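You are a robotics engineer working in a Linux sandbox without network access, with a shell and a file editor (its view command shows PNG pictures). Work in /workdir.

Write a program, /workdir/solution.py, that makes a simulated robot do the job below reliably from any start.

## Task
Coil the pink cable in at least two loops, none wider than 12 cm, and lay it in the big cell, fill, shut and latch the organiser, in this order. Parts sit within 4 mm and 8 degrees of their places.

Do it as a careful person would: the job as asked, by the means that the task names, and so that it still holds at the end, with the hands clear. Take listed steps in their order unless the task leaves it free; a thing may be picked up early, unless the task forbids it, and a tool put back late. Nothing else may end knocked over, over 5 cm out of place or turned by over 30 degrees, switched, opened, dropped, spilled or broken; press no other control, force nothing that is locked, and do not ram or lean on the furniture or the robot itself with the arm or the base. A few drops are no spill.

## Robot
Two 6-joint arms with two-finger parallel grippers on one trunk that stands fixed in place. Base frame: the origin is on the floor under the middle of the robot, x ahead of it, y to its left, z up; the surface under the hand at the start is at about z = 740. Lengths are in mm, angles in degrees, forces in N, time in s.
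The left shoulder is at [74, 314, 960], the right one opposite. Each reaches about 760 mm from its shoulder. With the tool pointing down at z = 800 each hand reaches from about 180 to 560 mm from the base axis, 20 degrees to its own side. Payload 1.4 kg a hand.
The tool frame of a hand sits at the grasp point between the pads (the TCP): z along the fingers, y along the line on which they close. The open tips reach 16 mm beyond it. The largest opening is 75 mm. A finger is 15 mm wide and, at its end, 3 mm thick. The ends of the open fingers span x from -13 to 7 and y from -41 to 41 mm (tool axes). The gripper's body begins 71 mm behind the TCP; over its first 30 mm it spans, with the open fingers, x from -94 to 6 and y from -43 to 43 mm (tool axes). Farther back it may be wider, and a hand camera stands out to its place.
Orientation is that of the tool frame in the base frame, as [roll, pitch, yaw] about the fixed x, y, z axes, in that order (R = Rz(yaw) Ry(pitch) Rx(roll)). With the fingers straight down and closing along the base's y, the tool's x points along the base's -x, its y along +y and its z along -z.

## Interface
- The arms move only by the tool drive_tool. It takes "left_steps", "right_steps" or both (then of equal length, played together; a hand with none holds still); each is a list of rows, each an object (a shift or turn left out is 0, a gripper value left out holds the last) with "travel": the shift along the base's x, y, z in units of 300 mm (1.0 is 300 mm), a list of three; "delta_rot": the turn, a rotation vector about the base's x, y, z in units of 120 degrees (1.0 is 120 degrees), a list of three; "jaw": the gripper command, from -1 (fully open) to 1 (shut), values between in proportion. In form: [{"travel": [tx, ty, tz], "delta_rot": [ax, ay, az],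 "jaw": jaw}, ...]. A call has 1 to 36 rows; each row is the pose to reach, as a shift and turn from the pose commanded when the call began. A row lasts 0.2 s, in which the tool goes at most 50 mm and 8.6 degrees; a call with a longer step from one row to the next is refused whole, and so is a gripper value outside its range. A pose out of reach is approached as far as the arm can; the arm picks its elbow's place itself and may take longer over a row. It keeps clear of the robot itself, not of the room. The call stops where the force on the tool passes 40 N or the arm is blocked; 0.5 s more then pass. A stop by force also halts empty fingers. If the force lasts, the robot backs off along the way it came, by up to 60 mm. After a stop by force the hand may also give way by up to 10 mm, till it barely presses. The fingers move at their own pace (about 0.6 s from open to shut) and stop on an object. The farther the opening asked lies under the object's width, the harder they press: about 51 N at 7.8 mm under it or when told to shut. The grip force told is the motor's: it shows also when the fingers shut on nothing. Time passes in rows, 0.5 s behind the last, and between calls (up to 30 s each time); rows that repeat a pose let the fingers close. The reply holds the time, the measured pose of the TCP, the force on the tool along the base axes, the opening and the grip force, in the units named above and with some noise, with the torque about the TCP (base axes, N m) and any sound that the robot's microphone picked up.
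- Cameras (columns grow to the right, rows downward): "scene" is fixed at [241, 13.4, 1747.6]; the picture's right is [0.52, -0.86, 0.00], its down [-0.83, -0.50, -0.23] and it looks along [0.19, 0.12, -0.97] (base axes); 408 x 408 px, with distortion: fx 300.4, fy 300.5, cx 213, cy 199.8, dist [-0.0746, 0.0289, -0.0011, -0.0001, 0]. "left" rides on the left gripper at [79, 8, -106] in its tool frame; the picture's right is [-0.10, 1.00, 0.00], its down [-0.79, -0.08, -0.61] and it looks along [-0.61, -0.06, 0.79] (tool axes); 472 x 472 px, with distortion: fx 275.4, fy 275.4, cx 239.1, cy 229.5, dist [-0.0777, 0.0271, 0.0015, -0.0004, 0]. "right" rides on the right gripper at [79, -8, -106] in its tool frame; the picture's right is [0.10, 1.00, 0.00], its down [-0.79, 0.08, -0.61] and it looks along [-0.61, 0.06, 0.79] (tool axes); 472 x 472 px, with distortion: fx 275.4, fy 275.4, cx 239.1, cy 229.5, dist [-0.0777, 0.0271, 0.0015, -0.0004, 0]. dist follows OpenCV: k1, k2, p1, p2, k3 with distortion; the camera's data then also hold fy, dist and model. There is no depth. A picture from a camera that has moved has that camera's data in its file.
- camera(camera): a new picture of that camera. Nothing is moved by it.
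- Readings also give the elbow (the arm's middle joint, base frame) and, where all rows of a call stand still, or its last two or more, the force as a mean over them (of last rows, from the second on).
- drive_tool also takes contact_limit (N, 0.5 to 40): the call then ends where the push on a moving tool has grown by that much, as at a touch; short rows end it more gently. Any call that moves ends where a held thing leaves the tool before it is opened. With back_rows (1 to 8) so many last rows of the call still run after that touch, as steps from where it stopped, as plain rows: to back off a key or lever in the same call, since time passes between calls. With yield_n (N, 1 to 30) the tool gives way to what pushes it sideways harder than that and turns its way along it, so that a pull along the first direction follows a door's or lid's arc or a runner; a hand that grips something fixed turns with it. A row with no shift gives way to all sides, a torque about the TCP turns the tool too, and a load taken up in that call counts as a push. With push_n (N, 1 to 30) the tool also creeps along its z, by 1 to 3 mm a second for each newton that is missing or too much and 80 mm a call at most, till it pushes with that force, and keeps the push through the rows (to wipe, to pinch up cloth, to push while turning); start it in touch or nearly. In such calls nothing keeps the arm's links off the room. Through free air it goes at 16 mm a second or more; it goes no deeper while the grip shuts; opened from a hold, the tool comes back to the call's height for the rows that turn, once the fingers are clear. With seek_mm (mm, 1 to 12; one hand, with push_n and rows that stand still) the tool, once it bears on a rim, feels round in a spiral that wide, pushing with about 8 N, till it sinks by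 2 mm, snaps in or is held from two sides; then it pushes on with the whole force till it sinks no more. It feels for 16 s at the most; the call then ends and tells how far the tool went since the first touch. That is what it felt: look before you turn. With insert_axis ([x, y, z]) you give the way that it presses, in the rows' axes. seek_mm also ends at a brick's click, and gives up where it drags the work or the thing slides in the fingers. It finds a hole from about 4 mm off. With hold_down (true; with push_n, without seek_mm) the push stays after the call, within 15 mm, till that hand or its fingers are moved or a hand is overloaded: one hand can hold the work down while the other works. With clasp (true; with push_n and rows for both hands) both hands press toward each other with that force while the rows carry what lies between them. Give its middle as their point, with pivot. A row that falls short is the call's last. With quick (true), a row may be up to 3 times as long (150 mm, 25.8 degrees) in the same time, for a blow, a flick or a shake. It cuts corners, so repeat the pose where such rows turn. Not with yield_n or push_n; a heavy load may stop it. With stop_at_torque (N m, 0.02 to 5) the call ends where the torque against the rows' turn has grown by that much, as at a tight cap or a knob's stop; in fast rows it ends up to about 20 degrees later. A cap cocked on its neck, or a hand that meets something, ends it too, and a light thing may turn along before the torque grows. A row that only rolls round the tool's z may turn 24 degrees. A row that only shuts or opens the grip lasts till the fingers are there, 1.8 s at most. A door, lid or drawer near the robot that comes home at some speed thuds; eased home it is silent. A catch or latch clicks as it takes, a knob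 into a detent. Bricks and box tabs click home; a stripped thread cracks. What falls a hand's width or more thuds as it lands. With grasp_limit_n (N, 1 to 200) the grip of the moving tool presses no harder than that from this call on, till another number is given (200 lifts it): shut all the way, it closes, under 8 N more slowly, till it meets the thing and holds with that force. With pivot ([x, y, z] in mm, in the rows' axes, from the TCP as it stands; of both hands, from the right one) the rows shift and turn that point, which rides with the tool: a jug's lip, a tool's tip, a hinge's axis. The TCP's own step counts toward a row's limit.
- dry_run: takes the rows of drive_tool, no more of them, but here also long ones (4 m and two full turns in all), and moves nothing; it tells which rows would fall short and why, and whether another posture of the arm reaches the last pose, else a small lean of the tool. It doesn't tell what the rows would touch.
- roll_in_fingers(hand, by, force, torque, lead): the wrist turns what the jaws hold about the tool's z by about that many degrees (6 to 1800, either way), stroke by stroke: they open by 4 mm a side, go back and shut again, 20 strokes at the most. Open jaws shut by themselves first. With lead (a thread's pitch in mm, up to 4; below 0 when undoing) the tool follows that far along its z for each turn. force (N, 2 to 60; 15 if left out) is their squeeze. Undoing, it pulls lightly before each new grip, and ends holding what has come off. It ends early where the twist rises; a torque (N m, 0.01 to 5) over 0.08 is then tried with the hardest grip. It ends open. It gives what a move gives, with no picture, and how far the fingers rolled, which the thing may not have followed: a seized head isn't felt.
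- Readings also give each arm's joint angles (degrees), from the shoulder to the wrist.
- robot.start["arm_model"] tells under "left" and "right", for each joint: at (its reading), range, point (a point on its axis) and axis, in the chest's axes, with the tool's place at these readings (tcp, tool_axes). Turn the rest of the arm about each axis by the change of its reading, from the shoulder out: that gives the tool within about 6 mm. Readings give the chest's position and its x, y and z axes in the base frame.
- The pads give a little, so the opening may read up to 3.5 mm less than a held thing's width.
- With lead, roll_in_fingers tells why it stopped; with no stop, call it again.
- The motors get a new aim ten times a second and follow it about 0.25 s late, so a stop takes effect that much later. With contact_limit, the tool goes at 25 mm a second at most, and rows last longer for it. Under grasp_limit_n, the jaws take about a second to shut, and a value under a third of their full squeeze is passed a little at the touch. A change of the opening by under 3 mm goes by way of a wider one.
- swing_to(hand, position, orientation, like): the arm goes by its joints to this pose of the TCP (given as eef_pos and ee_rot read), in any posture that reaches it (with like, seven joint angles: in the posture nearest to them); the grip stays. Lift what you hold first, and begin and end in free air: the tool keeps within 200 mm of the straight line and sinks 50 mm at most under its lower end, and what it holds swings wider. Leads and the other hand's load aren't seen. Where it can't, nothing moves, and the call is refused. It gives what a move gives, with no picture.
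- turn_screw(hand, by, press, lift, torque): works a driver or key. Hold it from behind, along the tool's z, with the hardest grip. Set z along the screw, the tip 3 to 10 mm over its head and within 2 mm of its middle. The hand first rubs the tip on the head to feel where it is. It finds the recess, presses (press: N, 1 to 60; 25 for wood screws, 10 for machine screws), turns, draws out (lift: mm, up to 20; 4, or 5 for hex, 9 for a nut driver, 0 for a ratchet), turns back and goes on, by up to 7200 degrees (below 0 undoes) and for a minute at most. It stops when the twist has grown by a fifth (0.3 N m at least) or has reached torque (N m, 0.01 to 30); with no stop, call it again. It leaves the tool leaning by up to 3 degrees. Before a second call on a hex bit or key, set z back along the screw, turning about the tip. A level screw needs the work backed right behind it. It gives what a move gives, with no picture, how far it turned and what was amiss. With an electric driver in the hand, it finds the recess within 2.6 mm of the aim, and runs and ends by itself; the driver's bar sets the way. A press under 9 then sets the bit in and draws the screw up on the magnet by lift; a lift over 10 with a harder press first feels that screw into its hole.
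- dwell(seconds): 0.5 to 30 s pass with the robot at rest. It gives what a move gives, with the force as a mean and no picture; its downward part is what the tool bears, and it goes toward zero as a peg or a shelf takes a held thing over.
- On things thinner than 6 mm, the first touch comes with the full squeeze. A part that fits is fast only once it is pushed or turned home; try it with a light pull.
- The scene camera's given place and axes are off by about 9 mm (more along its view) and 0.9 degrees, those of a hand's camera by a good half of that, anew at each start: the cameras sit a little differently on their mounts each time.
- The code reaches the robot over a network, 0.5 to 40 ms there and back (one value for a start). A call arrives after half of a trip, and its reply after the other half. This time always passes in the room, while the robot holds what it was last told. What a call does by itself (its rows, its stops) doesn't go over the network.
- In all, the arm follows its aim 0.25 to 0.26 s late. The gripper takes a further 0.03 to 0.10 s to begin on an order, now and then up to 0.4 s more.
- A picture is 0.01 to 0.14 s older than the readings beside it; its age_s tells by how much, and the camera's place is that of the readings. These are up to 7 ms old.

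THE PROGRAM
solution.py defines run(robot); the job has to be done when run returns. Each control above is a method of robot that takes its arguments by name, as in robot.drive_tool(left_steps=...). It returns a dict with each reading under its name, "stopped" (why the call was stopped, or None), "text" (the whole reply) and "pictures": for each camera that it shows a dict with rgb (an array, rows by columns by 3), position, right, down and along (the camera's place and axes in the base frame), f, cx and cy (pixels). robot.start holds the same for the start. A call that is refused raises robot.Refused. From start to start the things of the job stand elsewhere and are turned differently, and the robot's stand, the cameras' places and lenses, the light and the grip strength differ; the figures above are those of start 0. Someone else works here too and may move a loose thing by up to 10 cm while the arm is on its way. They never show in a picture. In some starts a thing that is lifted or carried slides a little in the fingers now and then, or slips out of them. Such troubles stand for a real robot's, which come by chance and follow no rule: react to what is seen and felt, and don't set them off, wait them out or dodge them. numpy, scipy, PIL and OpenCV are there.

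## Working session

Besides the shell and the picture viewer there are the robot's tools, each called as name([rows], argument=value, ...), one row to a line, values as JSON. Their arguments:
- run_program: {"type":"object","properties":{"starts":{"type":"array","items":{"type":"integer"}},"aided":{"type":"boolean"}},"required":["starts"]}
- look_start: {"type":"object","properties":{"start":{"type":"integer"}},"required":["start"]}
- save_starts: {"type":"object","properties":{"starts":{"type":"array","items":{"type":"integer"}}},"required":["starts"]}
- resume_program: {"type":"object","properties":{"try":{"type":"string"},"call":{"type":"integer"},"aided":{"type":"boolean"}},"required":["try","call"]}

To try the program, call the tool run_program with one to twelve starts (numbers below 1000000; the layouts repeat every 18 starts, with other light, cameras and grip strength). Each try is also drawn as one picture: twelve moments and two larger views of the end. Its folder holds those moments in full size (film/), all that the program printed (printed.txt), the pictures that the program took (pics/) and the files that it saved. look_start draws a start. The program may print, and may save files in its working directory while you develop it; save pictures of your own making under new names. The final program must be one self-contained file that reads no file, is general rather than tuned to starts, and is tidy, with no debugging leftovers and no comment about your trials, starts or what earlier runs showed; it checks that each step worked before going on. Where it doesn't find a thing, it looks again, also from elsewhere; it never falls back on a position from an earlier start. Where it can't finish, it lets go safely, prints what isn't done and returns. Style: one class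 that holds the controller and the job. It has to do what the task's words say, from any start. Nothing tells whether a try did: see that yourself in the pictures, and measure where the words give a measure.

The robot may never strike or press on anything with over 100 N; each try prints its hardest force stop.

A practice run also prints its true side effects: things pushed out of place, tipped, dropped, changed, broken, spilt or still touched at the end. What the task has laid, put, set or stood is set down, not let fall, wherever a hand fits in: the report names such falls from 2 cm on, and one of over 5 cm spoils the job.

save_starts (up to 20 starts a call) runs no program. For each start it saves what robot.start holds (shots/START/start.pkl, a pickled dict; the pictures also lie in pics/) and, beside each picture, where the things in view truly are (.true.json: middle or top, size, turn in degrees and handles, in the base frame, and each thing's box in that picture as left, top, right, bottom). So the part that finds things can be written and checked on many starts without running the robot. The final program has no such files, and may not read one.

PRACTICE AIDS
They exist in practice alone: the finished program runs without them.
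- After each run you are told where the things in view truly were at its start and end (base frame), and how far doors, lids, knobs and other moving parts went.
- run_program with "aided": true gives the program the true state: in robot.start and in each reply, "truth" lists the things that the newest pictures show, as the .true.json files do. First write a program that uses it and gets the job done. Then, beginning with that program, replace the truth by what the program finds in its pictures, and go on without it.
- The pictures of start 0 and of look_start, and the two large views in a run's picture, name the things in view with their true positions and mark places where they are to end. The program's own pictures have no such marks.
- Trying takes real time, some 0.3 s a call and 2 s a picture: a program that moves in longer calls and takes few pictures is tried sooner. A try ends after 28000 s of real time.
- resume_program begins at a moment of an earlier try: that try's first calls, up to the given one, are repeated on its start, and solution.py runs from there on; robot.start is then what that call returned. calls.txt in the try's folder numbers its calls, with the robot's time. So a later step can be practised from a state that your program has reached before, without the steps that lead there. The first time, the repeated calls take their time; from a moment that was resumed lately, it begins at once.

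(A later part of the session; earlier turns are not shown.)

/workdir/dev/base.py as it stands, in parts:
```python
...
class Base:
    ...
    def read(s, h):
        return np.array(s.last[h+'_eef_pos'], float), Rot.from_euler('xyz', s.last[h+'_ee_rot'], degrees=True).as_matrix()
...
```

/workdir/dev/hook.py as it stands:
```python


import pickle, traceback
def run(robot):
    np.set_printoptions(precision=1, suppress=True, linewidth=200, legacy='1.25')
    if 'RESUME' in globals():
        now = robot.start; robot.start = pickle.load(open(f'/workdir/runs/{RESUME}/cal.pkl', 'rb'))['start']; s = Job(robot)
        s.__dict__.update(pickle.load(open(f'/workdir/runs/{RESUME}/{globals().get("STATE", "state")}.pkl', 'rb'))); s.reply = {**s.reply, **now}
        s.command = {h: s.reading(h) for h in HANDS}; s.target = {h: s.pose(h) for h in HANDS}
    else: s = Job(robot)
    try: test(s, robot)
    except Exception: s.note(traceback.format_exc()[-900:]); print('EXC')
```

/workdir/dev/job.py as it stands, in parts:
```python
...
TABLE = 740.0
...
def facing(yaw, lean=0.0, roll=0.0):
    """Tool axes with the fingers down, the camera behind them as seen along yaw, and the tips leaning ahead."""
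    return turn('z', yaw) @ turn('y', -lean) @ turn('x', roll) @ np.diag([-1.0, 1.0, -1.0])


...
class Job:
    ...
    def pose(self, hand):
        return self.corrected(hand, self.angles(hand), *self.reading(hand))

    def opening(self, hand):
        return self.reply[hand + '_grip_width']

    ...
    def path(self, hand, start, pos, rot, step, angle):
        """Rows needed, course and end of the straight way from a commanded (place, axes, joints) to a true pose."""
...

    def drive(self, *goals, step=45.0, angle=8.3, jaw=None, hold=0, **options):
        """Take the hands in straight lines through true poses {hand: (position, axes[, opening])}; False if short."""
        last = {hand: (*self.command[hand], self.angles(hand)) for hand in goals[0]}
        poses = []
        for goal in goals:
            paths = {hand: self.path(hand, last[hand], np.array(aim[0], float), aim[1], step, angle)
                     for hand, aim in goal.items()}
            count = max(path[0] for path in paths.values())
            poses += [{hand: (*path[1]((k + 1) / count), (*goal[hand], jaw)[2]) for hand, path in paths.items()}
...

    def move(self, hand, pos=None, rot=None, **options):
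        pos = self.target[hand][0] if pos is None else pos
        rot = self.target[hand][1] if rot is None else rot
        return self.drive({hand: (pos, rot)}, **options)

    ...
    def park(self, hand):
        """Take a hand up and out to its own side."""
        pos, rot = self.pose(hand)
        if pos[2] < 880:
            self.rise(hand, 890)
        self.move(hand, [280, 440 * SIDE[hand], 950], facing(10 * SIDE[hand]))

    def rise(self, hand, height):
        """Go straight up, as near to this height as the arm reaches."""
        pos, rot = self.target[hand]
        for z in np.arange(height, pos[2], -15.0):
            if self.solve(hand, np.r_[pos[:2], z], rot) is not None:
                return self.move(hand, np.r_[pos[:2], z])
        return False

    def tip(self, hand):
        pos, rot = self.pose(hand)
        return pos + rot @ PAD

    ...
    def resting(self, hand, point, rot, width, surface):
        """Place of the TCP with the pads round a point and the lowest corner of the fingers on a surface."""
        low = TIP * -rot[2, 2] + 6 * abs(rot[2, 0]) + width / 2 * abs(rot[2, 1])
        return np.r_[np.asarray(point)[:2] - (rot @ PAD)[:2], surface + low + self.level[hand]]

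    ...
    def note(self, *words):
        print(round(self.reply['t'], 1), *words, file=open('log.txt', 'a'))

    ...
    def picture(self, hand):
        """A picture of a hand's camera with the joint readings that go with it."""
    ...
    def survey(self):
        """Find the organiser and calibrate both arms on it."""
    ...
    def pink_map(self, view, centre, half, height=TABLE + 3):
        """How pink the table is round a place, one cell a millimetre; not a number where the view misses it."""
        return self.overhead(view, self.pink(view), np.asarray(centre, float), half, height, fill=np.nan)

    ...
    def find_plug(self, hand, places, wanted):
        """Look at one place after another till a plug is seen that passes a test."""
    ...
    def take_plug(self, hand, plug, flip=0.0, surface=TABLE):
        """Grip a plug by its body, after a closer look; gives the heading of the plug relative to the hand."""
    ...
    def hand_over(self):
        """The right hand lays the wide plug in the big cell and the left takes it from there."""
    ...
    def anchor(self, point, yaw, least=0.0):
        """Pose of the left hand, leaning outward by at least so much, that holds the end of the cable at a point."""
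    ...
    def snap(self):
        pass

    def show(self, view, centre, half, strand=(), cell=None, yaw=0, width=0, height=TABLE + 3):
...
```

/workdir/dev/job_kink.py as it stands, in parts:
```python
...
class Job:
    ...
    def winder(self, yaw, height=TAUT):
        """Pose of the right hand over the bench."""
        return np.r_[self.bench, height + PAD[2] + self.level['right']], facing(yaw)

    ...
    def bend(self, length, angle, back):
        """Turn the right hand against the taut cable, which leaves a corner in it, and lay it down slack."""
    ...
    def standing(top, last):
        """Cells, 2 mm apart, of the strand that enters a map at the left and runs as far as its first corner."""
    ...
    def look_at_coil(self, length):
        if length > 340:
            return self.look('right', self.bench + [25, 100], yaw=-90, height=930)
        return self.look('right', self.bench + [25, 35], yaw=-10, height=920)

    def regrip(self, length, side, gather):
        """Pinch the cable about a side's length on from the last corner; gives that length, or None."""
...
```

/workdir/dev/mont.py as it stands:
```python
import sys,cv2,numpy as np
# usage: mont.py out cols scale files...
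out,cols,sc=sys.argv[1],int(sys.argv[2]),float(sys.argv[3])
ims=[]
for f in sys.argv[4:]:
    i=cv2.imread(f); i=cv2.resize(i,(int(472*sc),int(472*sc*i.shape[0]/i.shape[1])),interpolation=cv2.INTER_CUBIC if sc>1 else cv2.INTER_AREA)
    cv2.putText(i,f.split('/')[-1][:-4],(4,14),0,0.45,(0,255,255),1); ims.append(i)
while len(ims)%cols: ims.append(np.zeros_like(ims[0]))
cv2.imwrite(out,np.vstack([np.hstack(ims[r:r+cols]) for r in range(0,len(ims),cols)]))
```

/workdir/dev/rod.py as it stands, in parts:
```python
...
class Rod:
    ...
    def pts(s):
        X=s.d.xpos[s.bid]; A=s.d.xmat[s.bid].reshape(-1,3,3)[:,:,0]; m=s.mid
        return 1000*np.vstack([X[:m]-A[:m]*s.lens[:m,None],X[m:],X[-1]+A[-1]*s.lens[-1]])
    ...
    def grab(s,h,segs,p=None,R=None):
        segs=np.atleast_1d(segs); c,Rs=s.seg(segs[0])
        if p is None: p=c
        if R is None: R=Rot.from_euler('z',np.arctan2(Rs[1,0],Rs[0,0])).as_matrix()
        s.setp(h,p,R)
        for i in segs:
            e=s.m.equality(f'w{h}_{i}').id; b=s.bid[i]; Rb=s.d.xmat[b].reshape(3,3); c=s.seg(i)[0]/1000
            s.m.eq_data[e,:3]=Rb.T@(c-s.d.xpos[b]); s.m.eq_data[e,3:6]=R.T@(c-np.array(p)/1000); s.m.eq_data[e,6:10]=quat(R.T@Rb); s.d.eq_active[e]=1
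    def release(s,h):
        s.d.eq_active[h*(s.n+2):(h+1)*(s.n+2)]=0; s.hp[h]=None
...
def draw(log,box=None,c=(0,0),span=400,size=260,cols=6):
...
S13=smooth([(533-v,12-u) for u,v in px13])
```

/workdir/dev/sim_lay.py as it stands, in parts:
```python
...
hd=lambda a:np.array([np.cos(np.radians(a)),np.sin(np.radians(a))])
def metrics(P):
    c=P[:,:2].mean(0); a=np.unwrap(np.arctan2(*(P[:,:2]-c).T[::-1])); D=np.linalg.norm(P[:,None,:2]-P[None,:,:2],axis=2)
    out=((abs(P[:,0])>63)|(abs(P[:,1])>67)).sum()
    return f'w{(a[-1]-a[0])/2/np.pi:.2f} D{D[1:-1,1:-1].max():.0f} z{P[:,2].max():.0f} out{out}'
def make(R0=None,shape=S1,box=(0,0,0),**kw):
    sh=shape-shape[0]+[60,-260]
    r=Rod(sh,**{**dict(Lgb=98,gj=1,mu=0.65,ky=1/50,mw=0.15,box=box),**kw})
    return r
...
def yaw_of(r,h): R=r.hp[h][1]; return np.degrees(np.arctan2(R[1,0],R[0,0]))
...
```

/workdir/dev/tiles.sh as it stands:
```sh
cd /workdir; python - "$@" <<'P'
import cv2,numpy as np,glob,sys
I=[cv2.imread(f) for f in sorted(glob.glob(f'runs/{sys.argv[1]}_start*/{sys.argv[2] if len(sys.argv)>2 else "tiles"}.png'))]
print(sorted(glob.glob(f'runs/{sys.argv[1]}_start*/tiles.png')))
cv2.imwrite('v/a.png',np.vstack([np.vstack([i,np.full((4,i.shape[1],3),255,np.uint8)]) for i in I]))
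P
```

run_program(starts=[13,31,49,67], aided=true)

```text
start 13: the program ran to its end; ended at 66 s after 52 calls; force stops 0; side effects: none; picture: runs/037_start13/film.png
truly, at the start (base frame, mm): pink cable middle [277.0, -136.0, 742.0]; big cell top [363.0, 90.0, 742.0], turned -100.0 degrees; guest cable organiser middle [366.0, 123.0, 753.0], turned -100.0 degrees; strapped white cable middle [410.0, 183.0, 752.0], turned -100.0 degrees; strapped white cable middle [439.0, 411.0, 750.0], turned 117.0 degrees; small pink plug middle [364.0, -117.0, 743.0], turned -127.0 degrees; wide pink plug middle [401.0, -70.0, 744.0], turned -127.0 degrees; organiser lid middle [497.0, 101.0, 751.0], turned to 188.4 degrees (shut 0.0, open 200.0)
truly, at the end (base frame, mm): pink cable middle [288.0, -136.0, 742.0]; big cell top [363.0, 90.0, 742.0], turned -100.0 degrees; guest cable organiser middle [366.0, 123.0, 753.0], turned -100.0 degrees; strapped white cable middle [410.0, 183.0, 752.0], turned -100.0 degrees; strapped white cable middle [439.0, 411.0, 750.0], turned 117.0 degrees; wide pink plug middle [401.0, -70.0, 744.0], turned -127.0 degrees; small pink plug middle [415.0, -112.0, 743.0], turned -118.0 degrees; organiser lid middle [497.0, 101.0, 751.0], turned to 188.4 degrees (shut 0.0, open 200.0); left organiser latch middle [578.0, 143.0, 743.0], turned to 88.0 degrees (shut 0.0, open 110.0)
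truly, parts that move: organiser lid turns from 0 (shut) to 200 (open) degrees: 188.4 at the start, 188.4 to 188.4 on the way, 188.4 at the end; left organiser latch turns from 0 (shut) to 110 (open) degrees: 88 at the start, 88 to 88 on the way, 88 at the end; right organiser latch turns from 0 (shut) to 110 (open) degrees: 88 at the start, 88 to 88 on the way, 88 at the end
EXC

start 31: the program ran to its end; ended at 237 s after 129 calls; force stops 0; side effects: none; picture: runs/037_start31/film.png
truly, at the start (base frame, mm): pink cable middle [277.0, -136.0, 742.0]; big cell top [363.0, 90.0, 742.0], turned -100.0 degrees; guest cable organiser middle [366.0, 123.0, 753.0], turned -100.0 degrees; strapped white cable middle [410.0, 183.0, 752.0], turned -100.0 degrees; strapped white cable middle [439.0, 411.0, 750.0], turned 117.0 degrees; small pink plug middle [364.0, -117.0, 743.0], turned -127.0 degrees; wide pink plug middle [401.0, -70.0, 744.0], turned -127.0 degrees; organiser lid middle [497.0, 101.0, 751.0], turned to 188.4 degrees (shut 0.0, open 200.0); leaflet middle [719.0, 193.0, 873.0], turned -75.0 degrees
truly, at the end (base frame, mm): pink cable middle [367.0, -126.0, 744.0]; big cell top [363.0, 90.0, 742.0], turned -100.0 degrees; guest cable organiser middle [366.0, 123.0, 753.0], turned -100.0 degrees; strapped white cable middle [410.0, 184.0, 752.0], turned -100.0 degrees; strapped white cable middle [439.0, 411.0, 750.0], turned 117.0 degrees; small pink plug middle [440.0, -163.0, 747.0], turned -108.0 degrees; wide pink plug middle [551.0, -27.0, 744.0], turned 19.0 degrees; organiser lid middle [497.0, 101.0, 751.0], turned to 188.4 degrees (shut 0.0, open 200.0)
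truly, parts that move: organiser lid turns from 0 (shut) to 200 (open) degrees: 188.4 at the start, 188.4 to 188.4 on the way, 188.4 at the end; left organiser latch turns from 0 (shut) to 110 (open) degrees: 88 at the start, 88 to 88 on the way, 88 at the end; right organiser latch turns from 0 (shut) to 110 (open) degrees: 88 at the start, 88 to 88 on the way, 88 at the end

start 49: the program ran to its end; ended at 211 s after 119 calls; force stops 0; side effects: none; picture: runs/037_start49/film.png
truly, at the start (base frame, mm): pink cable middle [277.0, -136.0, 742.0]; big cell top [363.0, 90.0, 742.0], turned -100.0 degrees; guest cable organiser middle [366.0, 123.0, 753.0], turned -100.0 degrees; strapped white cable middle [410.0, 183.0, 752.0], turned -100.0 degrees; strapped white cable middle [439.0, 411.0, 750.0], turned 117.0 degrees; small pink plug middle [364.0, -117.0, 743.0], turned -127.0 degrees; wide pink plug middle [401.0, -70.0, 744.0], turned -127.0 degrees; organiser lid middle [497.0, 101.0, 751.0], turned to 188.4 degrees (shut 0.0, open 200.0)
truly, at the end (base frame, mm): pink cable middle [330.0, -89.0, 744.0]; big cell top [363.0, 90.0, 742.0], turned -100.0 degrees; guest cable organiser middle [366.0, 123.0, 753.0], turned -100.0 degrees; strapped white cable middle [410.0, 183.0, 752.0], turned -100.0 degrees; strapped white cable middle [439.0, 411.0, 750.0], turned 117.0 degrees; small pink plug middle [389.0, -153.0, 748.0], turned -163.0 degrees; wide pink plug middle [587.0, -89.0, 744.0], turned -42.0 degrees; organiser lid middle [497.0, 101.0, 751.0], turned to 188.4 degrees (shut 0.0, open 200.0)
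truly, parts that move: organiser lid turns from 0 (shut) to 200 (open) degrees: 188.4 at the start, 188.4 to 188.4 on the way, 188.4 at the end; right organiser latch turns from 0 (shut) to 110 (open) degrees: 88 at the start, 88 to 88 on the way, 88 at the end; left organiser latch turns from 0 (shut) to 110 (open) degrees: 88 at the start, 88 to 88 on the way, 88 at the end

start 67: the program ran to its end; ended at 59 s after 44 calls; force stops 0; side effects: none; picture: runs/037_start67/film.png
truly, at the start (base frame, mm): pink cable middle [277.0, -136.0, 742.0]; big cell top [362.0, 90.0, 742.0], turned -100.0 degrees; guest cable organiser middle [366.0, 123.0, 753.0], turned -100.0 degrees; strapped white cable middle [410.0, 183.0, 752.0], turned -100.0 degrees; strapped white cable middle [439.0, 412.0, 750.0], turned 117.0 degrees; small pink plug middle [364.0, -117.0, 743.0], turned -127.0 degrees; wide pink plug middle [401.0, -70.0, 744.0], turned -127.0 degrees; organiser lid middle [497.0, 101.0, 751.0], turned to 188.4 degrees (shut 0.0, open 200.0)
truly, at the end (base frame, mm): pink cable middle [280.0, -138.0, 742.0]; big cell top [362.0, 90.0, 742.0], turned -100.0 degrees; guest cable organiser middle [366.0, 123.0, 753.0], turned -100.0 degrees; strapped white cable middle [410.0, 183.0, 752.0], turned -100.0 degrees; strapped white cable middle [439.0, 412.0, 750.0], turned 117.0 degrees; small pink plug middle [355.0, -102.0, 743.0], turned -89.0 degrees; wide pink plug middle [401.0, -70.0, 744.0], turned -127.0 degrees; organiser lid middle [497.0, 101.0, 751.0], turned to 188.4 degrees (shut 0.0, open 200.0); left organiser latch middle [578.0, 144.0, 743.0], turned to 88.0 degrees (shut 0.0, open 110.0)
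truly, parts that move: organiser lid turns from 0 (shut) to 200 (open) degrees: 188.4 at the start, 188.4 to 188.4 on the way, 188.4 at the end; left organiser latch turns from 0 (shut) to 110 (open) degrees: 88 at the start, 88 to 88 on the way, 88 at the end; right organiser latch turns from 0 (shut) to 110 (open) degrees: 88 at the start, 88 to 88 on the way, 88 at the end
```

```bash
cd /workdir; for d in runs/037_start*; do echo $d; grep -v -e box -e pinch -e plug $d/log.txt | cut -c1-110; done; sh dev/tiles.sh 037
```

```text
runs/037_start13
37.3 variant 70 70 20 14
47.4 held 9.9
66.1 None
66.1 Traceback (most recent call last):
  File "solution.py", line 761, in run
    try: test(s, robot)
         ~~~~^^^^^^^^^^
  File "solution.py", line 682, in test
           ~~~~~~~~~~~^^^^^^^^^^^^^^^^^^^
    ^^^^^^^^^^^^^^^^^^^^^^
TypeError: cannot unpack non-iterable NoneType object

runs/037_start31
38.2 variant 55 60 13 14
48.3 held 9.9
63.5 (array([ 344.6, -103.1]), -2.9265928316979983, 13.0)
73.1 held 9.8
79.7 strand [ 396.8 -223.1] -126.5650511770777
87.7 slot [ 396.8 -223.1] -126.5650511770777 [ 2.7 -0.4  5.1] 1.461550933703279 4 746.5730037730618
87.7 BOTH
92.6 draw 220 213 8 low 63 [0.7, -2.4, -1.1]
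99.3 draw 259 225 51 low 42 [2.4, -7.8, -3.9]
106.1 draw 315 286 29 low 30 [0.9, -3.9, -2.2]
113.0 draw 371 328 43 low 30 [1.0, -6.7, -3.0]
119.7 draw 412 371 41 low 30 [1.3, -6.5, -0.8]
126.4 draw 453 411 43 low 30 [-0.1, -5.2, -1.5]
133.2 draw 479 447 46 low 30 [0.6, -5.9, -2.5]
139.9 draw 519 486 49 low 30 [0.6, -5.2, -2.0]
146.6 draw 575 542 33 low 30 [0.0, -5.0, -0.4]
153.4 draw 631 597 34 low 30 [0.7, -4.9, -1.6]
160.1 draw 687 679 8 low 38 [0.4, -1.4, -1.4]
166.8 draw 743 717 26 low 39 [-0.2, -4.6, -1.0]
173.6 draw 799 765 34 low 30 [-0.2, -4.6, -0.9]
180.4 draw 855 849 6 low 38 [0.0, -0.7, -0.6]
182.2 DRAWN 848.5617002996878 1.6
204.3 regrip [ 363. -248.] 1.0
runs/037_start49
34.2 variant 85 60 27 16
44.0 held 9.9
59.1 (array([ 385.3, -109.7]), -13.819355752173811, 11.649110640673518)
68.6 held 9.9
74.9 strand [ 398.5 -222.3] -125.44013151608415
82.5 slot [ 398.5 -222.3] -125.44013151608415 [3.3 1.1 4.4] -0.8887703284169675 4 746.769773547452
82.5 BOTH
87.4 draw 223 207 17 low 88 [-0.2, -3.9, -2.0]
94.2 draw 287 245 42 low 64 [1.7, -5.9, -2.4]
101.0 draw 351 307 45 low 40 [0.6, -5.0, -2.1]
107.7 draw 398 363 36 low 30 [1.4, -5.2, -1.0]
114.5 draw 462 430 32 low 30 [0.5, -4.5, -1.6]
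121.2 draw 526 499 28 low 30 [0.1, -4.6, -2.4]
128.0 draw 590 574 16 low 33 [-0.9, -2.3, -1.5]
134.8 draw 654 651 4 low 43 [-0.3, -0.9, -1.2]
141.5 draw 718 713 6 low 59 [-1.1, -1.0, -0.7]
148.3 draw 782 750 32 low 49 [-3.1, -4.9, -0.9]
155.0 draw 846 845 1 low 47 [-1.4, -0.3, -0.9]
156.9 DRAWN 845.7345447751177 1.4
178.1 regrip [ 341.5 -242. ] 1.2
runs/037_start67
34.2 variant 70 40 20 12
44.1 held 9.9
59.3 (array([ 348.9, -104. ]), 0.12362254134082151, 13.0)
59.3 no left
['runs/037_start31/tiles.png', 'runs/037_start49/tiles.png']
```

View /workdir/v/a.png

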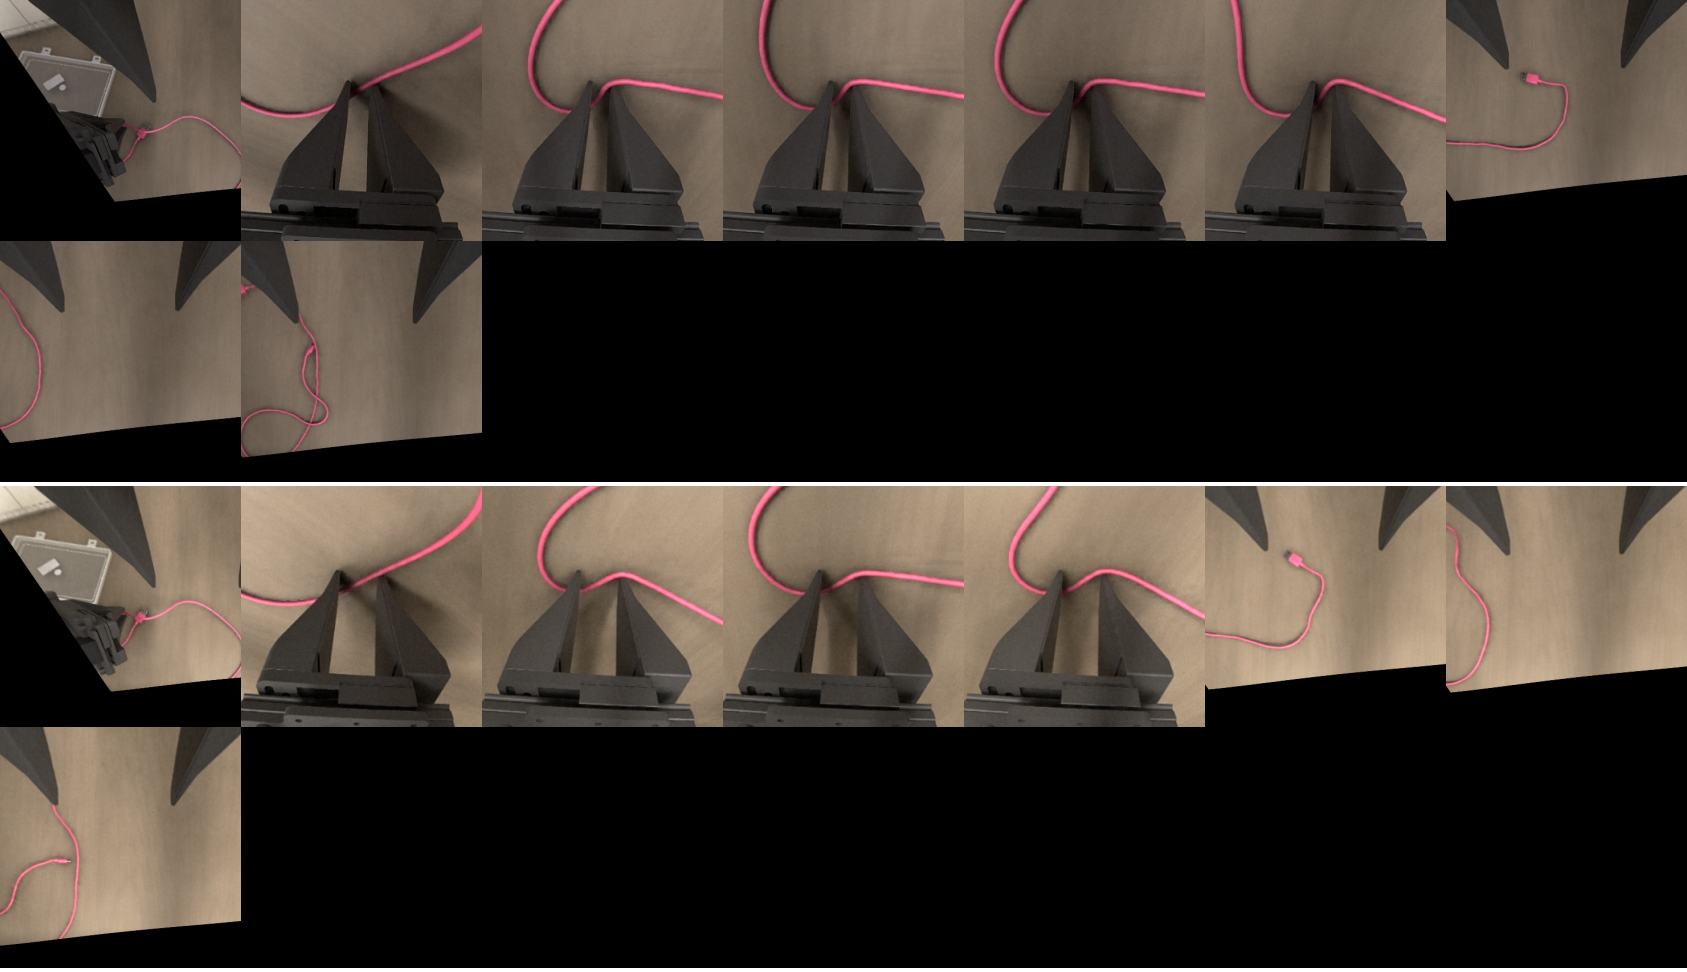

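```bash
cd /workdir
cat > dev/sim_st.py <<'E'
import sys; sys.path.insert(0,'/workdir/dev')
from sim_lay import *
def curl2(r,R0,rng,noise=0.3,prec=0):
    ids=np.array([i for i in range(r.n+2) if i!=r.mid]); s=ids*885/r.n
    k=np.where(s<720,1/R0*(1+noise*rng.standard_normal(len(s))),np.where(s>790,1/70,0)); k=np.clip(k,-1/50,1/50)
    ph=np.radians(prec)*np.cumsum(rng.standard_normal(len(s)))
    sg=np.where(ids>r.mid,1,-1)*r.l*1000
    r.m.qpos_spring[r.qz]=k*sg*np.cos(ph); r.m.qpos_spring[r.qy]=k*sg*np.sin(ph)
def trial(kw):
    o=dict(R0=60,rho=50,lead=90,c=60,Rl=55,tw=236,s1=620,seed=0,H=600,prec=5,out=150,tw2=200,hook=200); o.update(kw); o=type('o',(),o)
    rng=np.random.default_rng(o.seed)
    r=make(shape=S13); n=r.n
    r.grab(0,[n+1]); r.grab(1,[0])
    y0,y1=yaw_of(r,0)%360,yaw_of(r,1)%360; y0+=360*(y0<200)
    # straight along +y: wide plug (hand 1) at the cell, small plug far left
    r.move(1.5,(0,r.hp[0][0]+[0,0,400],[0,0,0]),(1,r.hp[1][0]+[0,0,70],[0,0,0]))
    r.move(2,(0,[0,600,500],[0,0,270-y0]),(1,[45,-60,70],[0,0,180-y1]))
    r.move(1,(0,[0,620,450],[0,0,-90]),(1,[45,-100,70],[0,0,-90]))   # both headings now equal: 90
    r.move(0.5,(0,[0,620,450],[0,0,-90]))
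    if o.R0: curl2(r,o.R0,rng,prec=o.prec)
    # bottom hand rolls clockwise into the cell; the strand leaves at phi=0 heading +y
    r.move(1,(1,[45,0,50],[0,0,0]),(0,[30,620,520],[0,0,0]))
    for th in np.arange(20,o.hook+1,20.):
        r.move(0.25,(1,np.r_[45*hd(-th),max(8,50-th/3)],[0,0,-20]),(0,[30,620-1.3*th,520+(o.H-520)*th/o.hook],[0,0,0]))
    r.release(1); r.run(.4); r.snap('start')
    s0=900-o.H-o.c+40; ph0=np.degrees((s0-150)/o.Rl)
    r.move(1.5,(0,np.r_[o.rho*hd(ph0+o.lead),o.H],[0,0,0])); r.snap('over')
    ss=np.arange(s0,o.s1+1,30.)[1:]
    for k,s in enumerate(ss):
        phi=ph0+np.degrees((s-s0)/o.Rl)
        r.move(0.45,(0,np.r_[o.rho*hd(phi+o.lead),o.H-(s-s0)],[0,0,o.tw/len(ss)]))
        if k%4==3: r.snap(int(s))
    rem=900-s
    if o.out:
        a=phi+o.lead
        r.move(1,(0,np.r_[o.out*hd(a),0.6*rem],[0,0,0])); r.move(1,(0,np.r_[(o.out+30)*hd(a),8],[0,0,0])); r.release(0); r.run(.8); r.snap('pause')
        r.grab(0,[n+1]); p=r.hp[0][0]
        r.move(1,(0,p*[.8,.8,0]+[0,0,0.6*rem],[0,0,0])); r.move(1,(0,np.r_[o.rho*hd(phi+o.lead),o.H-(s-s0)],[0,0,o.tw2*.3])); r.snap('again')
    h0=o.H-(s-s0); ss=np.linspace(s,900,10)[1:]
    for k,s in enumerate(ss):
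        phi=ph0+np.degrees((s-s0)/o.Rl); f=(900-s)/rem
        r.move(0.45,(0,np.r_[(o.rho*f+40*(1-f))*hd(phi+o.lead*f),h0*f+14],[0,0,o.tw2*.7/9]))
        if k%4==3: r.snap(int(s))
    r.release(0); r.run(1.5); r.snap(metrics(r.pts())); r.log[0]=(str(list(kw.values())),)+r.log[0][1:]
    return r.log
if __name__=='__main__':
    A=eval(sys.argv[1])
    with Pool(2) as p: L=p.map(trial,A)
    for a,l in zip(A,L): print(a,l[-1][0])
    m=max(map(len,L))
    cv2.imwrite('/workdir/v/a.png',np.vstack([draw(l,box=np.array([0,0,0.]),span=330,size=160,cols=m) for l in L]))
E
time python dev/sim_st.py "[dict(R0=55),dict(R0=70),dict(R0=60,tw=320,seed=1),dict(R0=60,s1=520,seed=2),dict(R0=60,tw=320,out=0,tw2=0,s1=700),dict(R0=0)]"
```

```text
{'R0': 55} w1.66 D181 z87 out13
{'R0': 70} w0.21 D192 z103 out17
{'R0': 60, 'tw': 320, 'seed': 1} w2.66 D128 z41 out0
{'R0': 60, 's1': 520, 'seed': 2} w2.80 D156 z33 out4
{'R0': 60, 'tw': 320, 'out': 0, 'tw2': 0, 's1': 700} w0.42 D225 z94 out23
{'R0': 0} w0.80 D262 z42 out25
real	0m52.768s
user	1m36.787s
sys	0m0.207s
```

View /workdir/v/a.png

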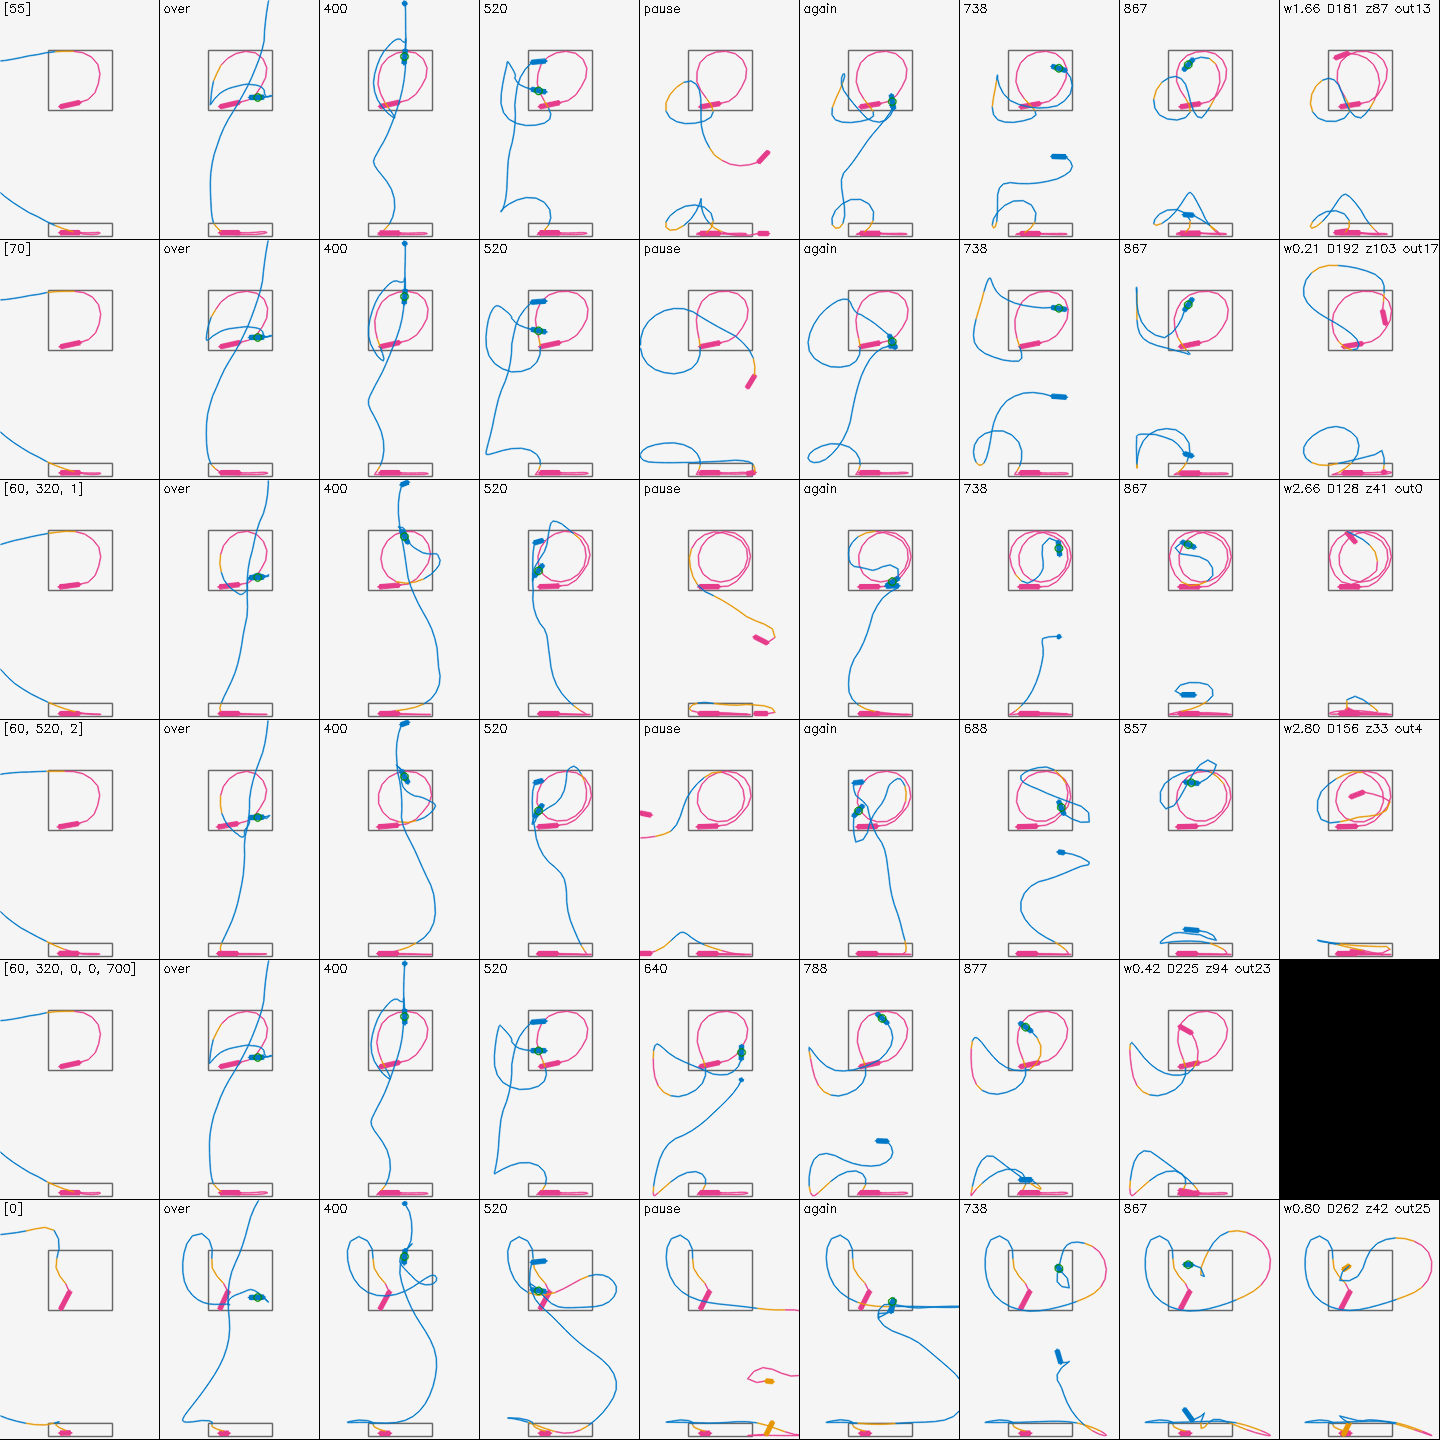

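```bash
cd /workdir
sed -n '/def anchor/,$p' dev/job_kink.py | grep -v "^$" | sed -n '1,200p' | cut -c1-190; cat dev/t_roll.py
```

```text
    def anchor(self, length, height=TAUT):
        """Pose of the left hand that holds the end of the cable this far from the bench."""
        point = np.r_[self.bench + [0, length], height]
        reach = np.linalg.norm(point[:2] - self.arm['left']['points'][0, :2])
        rot = self.tilted('left', point, self.radial('left', point) - 105, np.clip((reach - 390) / 3.5, 0, 52))
        return point - rot @ PAD, rot
    def winder(self, yaw, height=TAUT):
        """Pose of the right hand over the bench."""
        return np.r_[self.bench, height + PAD[2] + self.level['right']], facing(yaw)
    def span(self):
        return np.linalg.norm(self.tip('left') - self.tip('right'))
    def tighten(self, length, height=TAUT):
        """Draw the cable taut between the hands; gives its length there and the span asked for, or None."""
        for extra in (18, 28, 40):
            self.drive({'left': self.anchor(length + extra, height), 'right': self.winder(-90, height)}, step=35, hold=1)
            span = self.span()
            self.note('taut', round(length), extra, round(span), self.reply['left_ft_force'], self.reply['right_ft_force'], self.opening('right'))
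            if length + extra - span > 11:
                return span, length + extra
        return None
    def bend(self, length, angle, back):
        """Turn the right hand against the taut cable, which leaves a corner in it, and lay it down slack."""
        taut = self.tighten(length)
        if taut is None:
            return None
        length, asked = taut
        self.drive({'left': self.anchor(asked - 8), 'right': self.winder(angle - 90)}, angle=14, quick=True)
        self.note('turned', round(self.span()), self.reply['left_ft_force'], self.reply['right_ft_force'], self.opening('right'))
        self.snap()
        self.drive({'left': self.anchor(length - 25), 'right': self.winder(angle - 90 - back, TABLE + 5)})
        self.grip('right', min(self.opening('right') + 16, 75))
        self.move('right', self.target['right'][0] + [0, 0, 45])
        return length
    @staticmethod
    def standing(top, last):
        """Cells, 2 mm apart, of the strand that enters a map at the left and runs as far as its first corner."""
        score = ndi.gaussian_filter(np.clip(np.nan_to_num(top), 0, 0.9), 0.8)
        for column in range(score.shape[1] - 6, 0, -4):
            if score[:, column].max() > 0.5 and not np.isnan(top[score[:, column].argmax(), column + 5]):
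                break
        rows = np.flatnonzero(score[:, column] > 0.5)
        if not len(rows):
            return np.zeros((0, 2))
        cell, course, cells = np.array([rows[0] + 1.0, column]), -90.0, []
        ahead = np.arange(2, 13, 2.0)
        while cell[1] > last and len(cells) < 150:
            swings = np.arange(-60, 61, 3.0) if not cells else np.arange(-30, 31, 3.0)
            rays = cell[:, None, None] + heading(course + swings)[:, :, None] * ahead
            fit = ndi.map_coordinates(score, rays, order=1).mean(1)
            best = (fit - (0.001 if not cells else 0.003) * np.abs(swings)).argmax()
            if fit[best] < 0.4:
                break
            cells.append((*cell, course + swings[best]))
            course += swings[best]
            cell = cell + 2 * heading(course)
            if len(cells) > 10 and abs(course - cells[-8][2]) > 50:
                break
        cells = np.array(cells)[:, :2] if cells else np.zeros((0, 2))
        return np.vstack([cells, cell + np.outer([0, 2, 4], heading(course))])
    @staticmethod
    def bundle(top, strand, side, gather):
        """A grip about a side's length from the strand's corner that takes in the turns running along it there.
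        Gives its middle, yaw and opening, and how far it is from the corner."""
        top = np.clip(np.nan_to_num(top), 0, 0.9)
        mask = top > 0.45
        room = ndi.distance_transform_edt(~mask)
        slope = ndi.gaussian_filter(top, 1.0, (1, 0)) + 1j * ndi.gaussian_filter(top, 1.0, (0, 1))
        run = np.degrees(np.angle(ndi.gaussian_filter(-slope ** 2, 2.5))) / 2
        across, along, best = np.arange(-60, 71), np.arange(-9, 10), (-np.inf, None, None, None, None)
        low, high = np.meshgrid(np.arange(0, 53), np.arange(68, len(across)), indexing='ij')
        for steps in range(int(side - 24) // 2, min(int(side + 10) // 2, len(strand) - 7), 2):
            cell = strand[-1 - steps]
            for aside in (0, -12, 12):
                yaw = bearing(strand[-1 - steps + 6] - strand[-1 - steps - 6]) + aside
                grid = (cell[:, None, None] + heading(yaw + 90)[:, None, None] * across[:, None]
                        + heading(yaw)[:, None, None] * along)
                pink, way, clear = (ndi.map_coordinates(layer, grid, order=0) for layer in (mask * 1.0, run, room))
                fits = np.interp(np.abs(wrap(2 * (way - yaw))) / 2, (22, 42), (1, 0)) * (np.abs(across) < gather)[:, None]
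                good, bad = (np.r_[0, np.cumsum((pink * share).sum(1))] / 85 for share in (fits, 1 - fits))
                clear = np.interp(clear[:, 3:-3].min(1), (0, 3, 6, 12), (-4, -1.5, 0, 0.3))
                score = (np.interp(good[high] - good[low], (0, 1, 2, 4), (0, 1, 2.2, 3.2)) - 3 * (bad[high] - bad[low])
                         + clear[low] + clear[high] - 0.006 * (high - low)
                         - 0.04 * abs(2 * steps - side) - 0.01 * abs(aside) - 99 * (high - low > 77))
                a, b = np.unravel_index(score.argmax(), score.shape)
                if score[a, b] > best[0]:
                    middle = cell + heading(yaw + 90) * (across[low[a, b]] + across[high[a, b]]) / 2
                    best = score[a, b], middle, yaw, high[a, b] - low[a, b] - 3, 2 * steps
        return best[1:]
    def look_at_coil(self, length):
        if length > 340:
            return self.look('right', self.bench + [25, 100], yaw=-90, height=930)
        return self.look('right', self.bench + [25, 35], yaw=-10, height=920)
    def regrip(self, length, side, gather):
        """Pinch the cable about a side's length on from the last corner; gives that length, or None."""
        view = self.look_at_coil(length)
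        centre, half = self.bench + [20, 70], 130
        top = self.pink_map(view, centre, half)
        strand = self.standing(top, half - 70 - 15)
        cell, yaw, width, side = self.bundle(top, strand, side, gather)
        self.show(view, centre, half, strand, cell, yaw, width)
        if cell is None:
            return None
        held = self.pinch('right', cell + centre - half, facing(np.clip(yaw, -112, -30)), width)
        self.note('held', held, 'side', side)
        return side
    def snap(self):
        pass
    def show(self, view, centre, half, strand=(), cell=None, yaw=0, width=0):
        im = np.uint8(np.clip(self.overhead(view, view['rgb'][..., ::-1].copy(), centre, half, TABLE + 3) * 1.3, 0, 255))
        for p in strand[::2]: cv2.circle(im, (int(p[1]), int(p[0])), 0, (255, 255, 0), -1)
        for sg in (-1, 1) if cell is not None else ():
            a, b = (cell + sg * (width + 3) / 2 * heading(yaw + 90) + k * heading(yaw) for k in (-6, 6))
            cv2.line(im, (int(a[1]), int(a[0])), (int(b[1]), int(b[0])), (0, 255, 0), 2)
        self.kept = getattr(self, 'kept', []) + [self.pink_map(view, centre, half).astype(np.float16)]; np.save('maps.npy', np.array(self.kept))
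        self.tiles = getattr(self, 'tiles', []) + [cv2.resize(im[::-1, ::-1], (241, 241))]
        tiles = self.tiles + [np.zeros_like(self.tiles[0])] * (-len(self.tiles) % 7)
        cv2.imwrite('tiles.png', np.vstack([np.hstack(tiles[k:k + 7]) for k in range(0, len(tiles), 7)]))

def test(s, robot):
    views = s.survey()
    pickle.dump(dict(views=views, error=s.error, box=s.box, start={k: v for k, v in robot.start.items() if k != 'pictures'}), open('cal.pkl', 'wb'))
    for k in range(2):
        if s.hand_over(): break
        s.park('left'); s.park('right')
    else: return s.note('no hand over')
    s.bench = np.array([np.clip(s.box[0] + 10, 320, 370), -330])
    s.move('left', *s.anchor(s.box[1] + 330 + 130, 880))
    places = [(450, -240), (480, -380), (450, -100), (350, -300)]
    for k in range(2):
        plug = s.find_plug('right', places, lambda plug: True)
        if plug and s.take_plug('right', plug): break
    else: return s.note('no small')
    s.drive({'left': s.anchor(700, 900), 'right': s.winder(-90, 900)})
    s.drive({'left': s.anchor(895, 900), 'right': s.winder(-90, 900)})
    pickle.dump(dict(error=s.error, box=s.box, level=s.level, bench=s.bench), open('state.pkl', 'wb')); s.note('BOTH')
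    X = [t for t in robot.start['truth'] if t['name'] == 'big cell'][0]['top'][0]
    want, a0, a1, gather = {363: (74, 130, 140, 36), 382: (74, 130, 145, 8), 332: (60, 112, 122, 36), 289: (60, 112, 130, 8), 299: (74, 130, 140, 36)}.get(X, (66, 120, 130, 36))
    s.note('variant', want, a0, a1, gather)
    length = s.bend(900, 130, 45)
    for k in range(18):
        left = length - 100
        side = 52 if k == 0 else left / max(round(left / want), 1) if left < 300 else want
        side = s.regrip(length, side, gather)
        new = side and s.bend(length - side, a0 if k < 4 else a1, 45 if k < 4 else 35)
        if not new:
            s.drive({'left': s.anchor(length - 25), 'right': s.winder(-90, 745)}); s.grip('right', 40); s.rise('right', 800)
        length = new or length
        if length < 130: break
    s.show(s.look_at_coil(length), s.bench + [20, 70], 130)
```

```bash
cd /workdir; ls runs/037_start31/film runs/021_start13; python dev/mont.py v/a.png 2 1.0 runs/037_start31/film/$(ls runs/037_start31/film | sed -n 7p) runs/037_start31/film/$(ls runs/037_start31/film | sed -n 11p)
```

```text
runs/021_start13:
cal.pkl
calls.txt
film
film.png
log.txt
maps.npy
pics
printed.txt
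solution.py
state.pkl
tiles.png

runs/037_start31/film:
00_0s.png
01_19s.png
02_34s.png
03_47s.png
04_68s.png
05_85s.png
06_106s.png
07_126s.png
08_153s.png
09_174s.png
10_204s.png
11_237s.png
```

View /workdir/v/a.png

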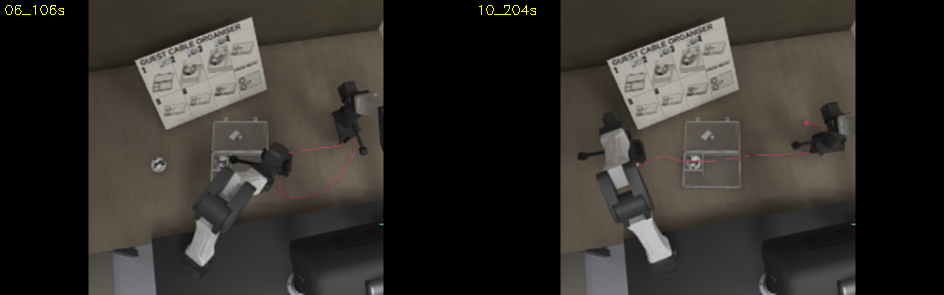

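```bash
cd /workdir; cat > dev/mkk.sh <<'E'
cd /workdir; cat dev/job_kink.py dev/$1.py dev/hook.py > solution.py; python -m py_compile solution.py
E
cat > dev/t_fork.py <<'E'

def raw(s, hand, box=(90, 390)):
    v = s.picture(hand); a, b = box; im = cv2.resize(np.uint8(np.clip(v['rgb'][a - 40:b - 40, a:b, ::-1] * 1.4, 0, 255)), (241, 241), interpolation=cv2.INTER_AREA)
    s.tiles = getattr(s, 'tiles', []) + [im]
    tiles = s.tiles + [np.zeros_like(s.tiles[0])] * (-len(s.tiles) % 7)
    cv2.imwrite('tiles.png', np.vstack([np.hstack(tiles[k:k + 7]) for k in range(0, len(tiles), 7)]))
def test(s, robot):
    import os
    w, kinks = [(50, 2), (50, 3), (38, 2), (62, 3)][int(os.getcwd().split('start')[-1]) // 18 % 4]
    views = s.survey()
    pickle.dump(dict(views=views, error=s.error, box=s.box, start={k: v for k, v in robot.start.items() if k != 'pictures'}), open('cal.pkl', 'wb'))
    s.note('variant', w, kinks)
    for k in range(2):
        if s.hand_over(): break
        s.park('left'); s.park('right')
    else: return s.note('no hand over')
    s.bench = np.array([np.clip(s.box[0] + 10, 320, 370), -330])
    s.move('left', *s.anchor(s.box[1] + 330 + 130, 880))
    places = [(450, -240), (480, -380), (450, -100), (350, -300)]
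    for k in range(2):
        plug = s.find_plug('right', places, lambda plug: True)
        if plug and s.take_plug('right', plug): break
    else: return s.note('no small')
    s.drive({'left': s.anchor(700, 900), 'right': s.winder(-90, 900)})
    s.drive({'left': s.anchor(895, 900), 'right': s.winder(-90, 900)})
    length = s.bend(900, 150, 45)
    for k in range(kinks - 1):
        side = s.regrip(length, 52 if k == 0 else w + 12, 8)
        length = s.bend(length - side, 160, 35)
    view = s.look_at_coil(length); centre, half = s.bench + [20, 70], 130
    top = s.pink_map(view, centre, half); strand = s.standing(top, half - 70 - 15); corner = strand[-1]
    mask = np.nan_to_num(top) > 0.45; cells = np.argwhere(mask); cells = cells[np.linalg.norm(cells - corner, axis=1) < 75]
    hull = cv2.fillConvexPoly(np.zeros(mask.shape, np.uint8), cv2.convexHull(np.int32(cells[:, ::-1])), 1)
    room = ndi.distance_transform_edt(~mask & (hull > 0)); cell = np.array(np.unravel_index(room.argmax(), room.shape), float)
    s.show(view, centre, half, strand, cell, 0, 2)
    C = cell + centre - half; s.note('centre', C, room.max(), 'corner', corner + centre - half, length)
    pickle.dump(dict(error=s.error, box=s.box, level=s.level, bench=s.bench, C=C, length=length), open('state.pkl', 'wb')); s.note('HOOK')
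    y0, y1 = -110, 100
    pos = s.resting('right', C, facing(y0), 0, TABLE)
    s.move('right', pos + [0, 0, 40], facing(y0), jaw=0); s.move('right', pos + [0, 0, 9], step=20)
    lag = np.clip(s.pose('right')[0] - s.target['right'][0], -8, 8)
    for deeper in (4, 8, 12):
        s.move('right', pos - lag - [0, 0, deeper], step=5, hold=1)
        above = s.pose('right')[0][2] - pos[2]
        if above + deeper > 2.0: break
    floor = s.target['right'][0][2] + 3
    def both(span, yaw, jaw):
        return {'left': s.anchor(span + C[1] - s.bench[1], 748 + 0.07 * span + max(0, 0.1 * (350 - span))), 'right': (np.r_[C, floor], facing(yaw), jaw)}
    span = s.tip('left')[1] - C[1]
    for n in range(14):
        s.drive(both(span, y0, w), hold=2)
        if n == 0: raw(s, 'right')
        goals = []; span += 14 if n else 5
        for yaw in np.arange(y0 + 15, y1 + 1, 15.):
            span -= np.radians(15) * ((w / 2 + 5) * abs(np.sin(np.radians(yaw - 7))) + 8 * abs(np.cos(np.radians(yaw - 7)))) * 0.8
            goals.append(both(span, yaw, w))
        ok = s.drive(*goals, quick=True, angle=24)
        lags = [round(span - (s.tip('left')[1] - s.tip('right')[1]))]
        for k in range(4):
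            if lags[-1] > 9: break
            span += 12; s.drive(both(span, y1, w))
            lags.append(round(span - (s.tip('left')[1] - s.tip('right')[1])))
        span = s.tip('left')[1] - s.tip('right')[1]
        s.note('stroke', n, ok, round(span), lags, s.reply['left_ft_force'], round(s.opening('right')), s.pose('right')[0] - s.target['right'][0])
        raw(s, 'right')
        span -= 8
        s.drive(both(span, y1, w), both(span, y1, 0), hold=2)
        if span < 200 or lags[-1] < 5: break
        s.drive(both(span, y0, 0), quick=True, angle=24)
        if n in (0, 3): raw(s, 'right')
    s.rise('right', 800)
    s.show(s.look_at_coil(200), s.bench + [20, 70], 130)
E
sh dev/mkk.sh t_fork; grep -n "def drive" -A22 dev/job_kink.py | head -30; python - <<'P'
a=open('/workdir/dev/job.py').read(); k=open('/workdir/dev/job_kink.py').read()
i=lambda t:(t.index('    def drive('),t.index('    def move('))
(a0,a1),(k0,k1)=i(a),i(k)
open('/workdir/dev/job_kink.py','w').write(k[:k0]+a[a0:a1]+k[k1:])
P
sh dev/mkk.sh t_fork
```

```text
191:    def drive(self, goals, step=45.0, angle=8.3, jaw=None, hold=0, **options):
192-        """Take the hands along straight lines to true poses {hand: (position, axes)}; False if they fell short."""
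193-        goals = {hand: (np.array(pos, float), rot) for hand, (pos, rot) in goals.items()}
194-        paths = {hand: self.path(hand, *goal) for hand, goal in goals.items()}
195-        self.target.update(goals)
196-        count = int(np.ceil(max(max(length / step, swing / angle, 1) for length, swing, _ in paths.values())))
197-        shares = np.r_[np.arange(1, count + 1), np.full(hold, count)] / count
198-        for part in np.array_split(shares, (len(shares) + 19) // 20):
199-            rows = {}
200-            for hand, (_, _, course) in paths.items():
201-                p0, r0 = self.command[hand]
202-                steps = [dict(travel=list((p - p0) / 300), delta_rot=list(twist(r @ r0.T) / 120))
203-                         for p, r in map(course, part)]
204-                if jaw is not None:
205-                    steps[0]['jaw'] = float(np.clip(1 - jaw / 37.5, -1, 1))
206-                rows[hand + '_steps'], self.command[hand] = steps, course(part[-1])
207-            self.reply = self.robot.drive_tool(**rows, **options)
208-            behind = max(np.linalg.norm(self.reading(hand)[0] - self.command[hand][0]) for hand in paths)
209-            if self.reply['stopped'] or 'out of reach' in self.reply['text'] or behind > 35:
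210-                self.note('short:', round(behind), [l for l in self.reply['text'].split('\n') if not l.startswith(('left_', 'right_', 'chest', 't:'))])
211-                for hand in paths:
212-                    self.command[hand], self.target[hand] = self.reading(hand), self.pose(hand)
213-                return False
```

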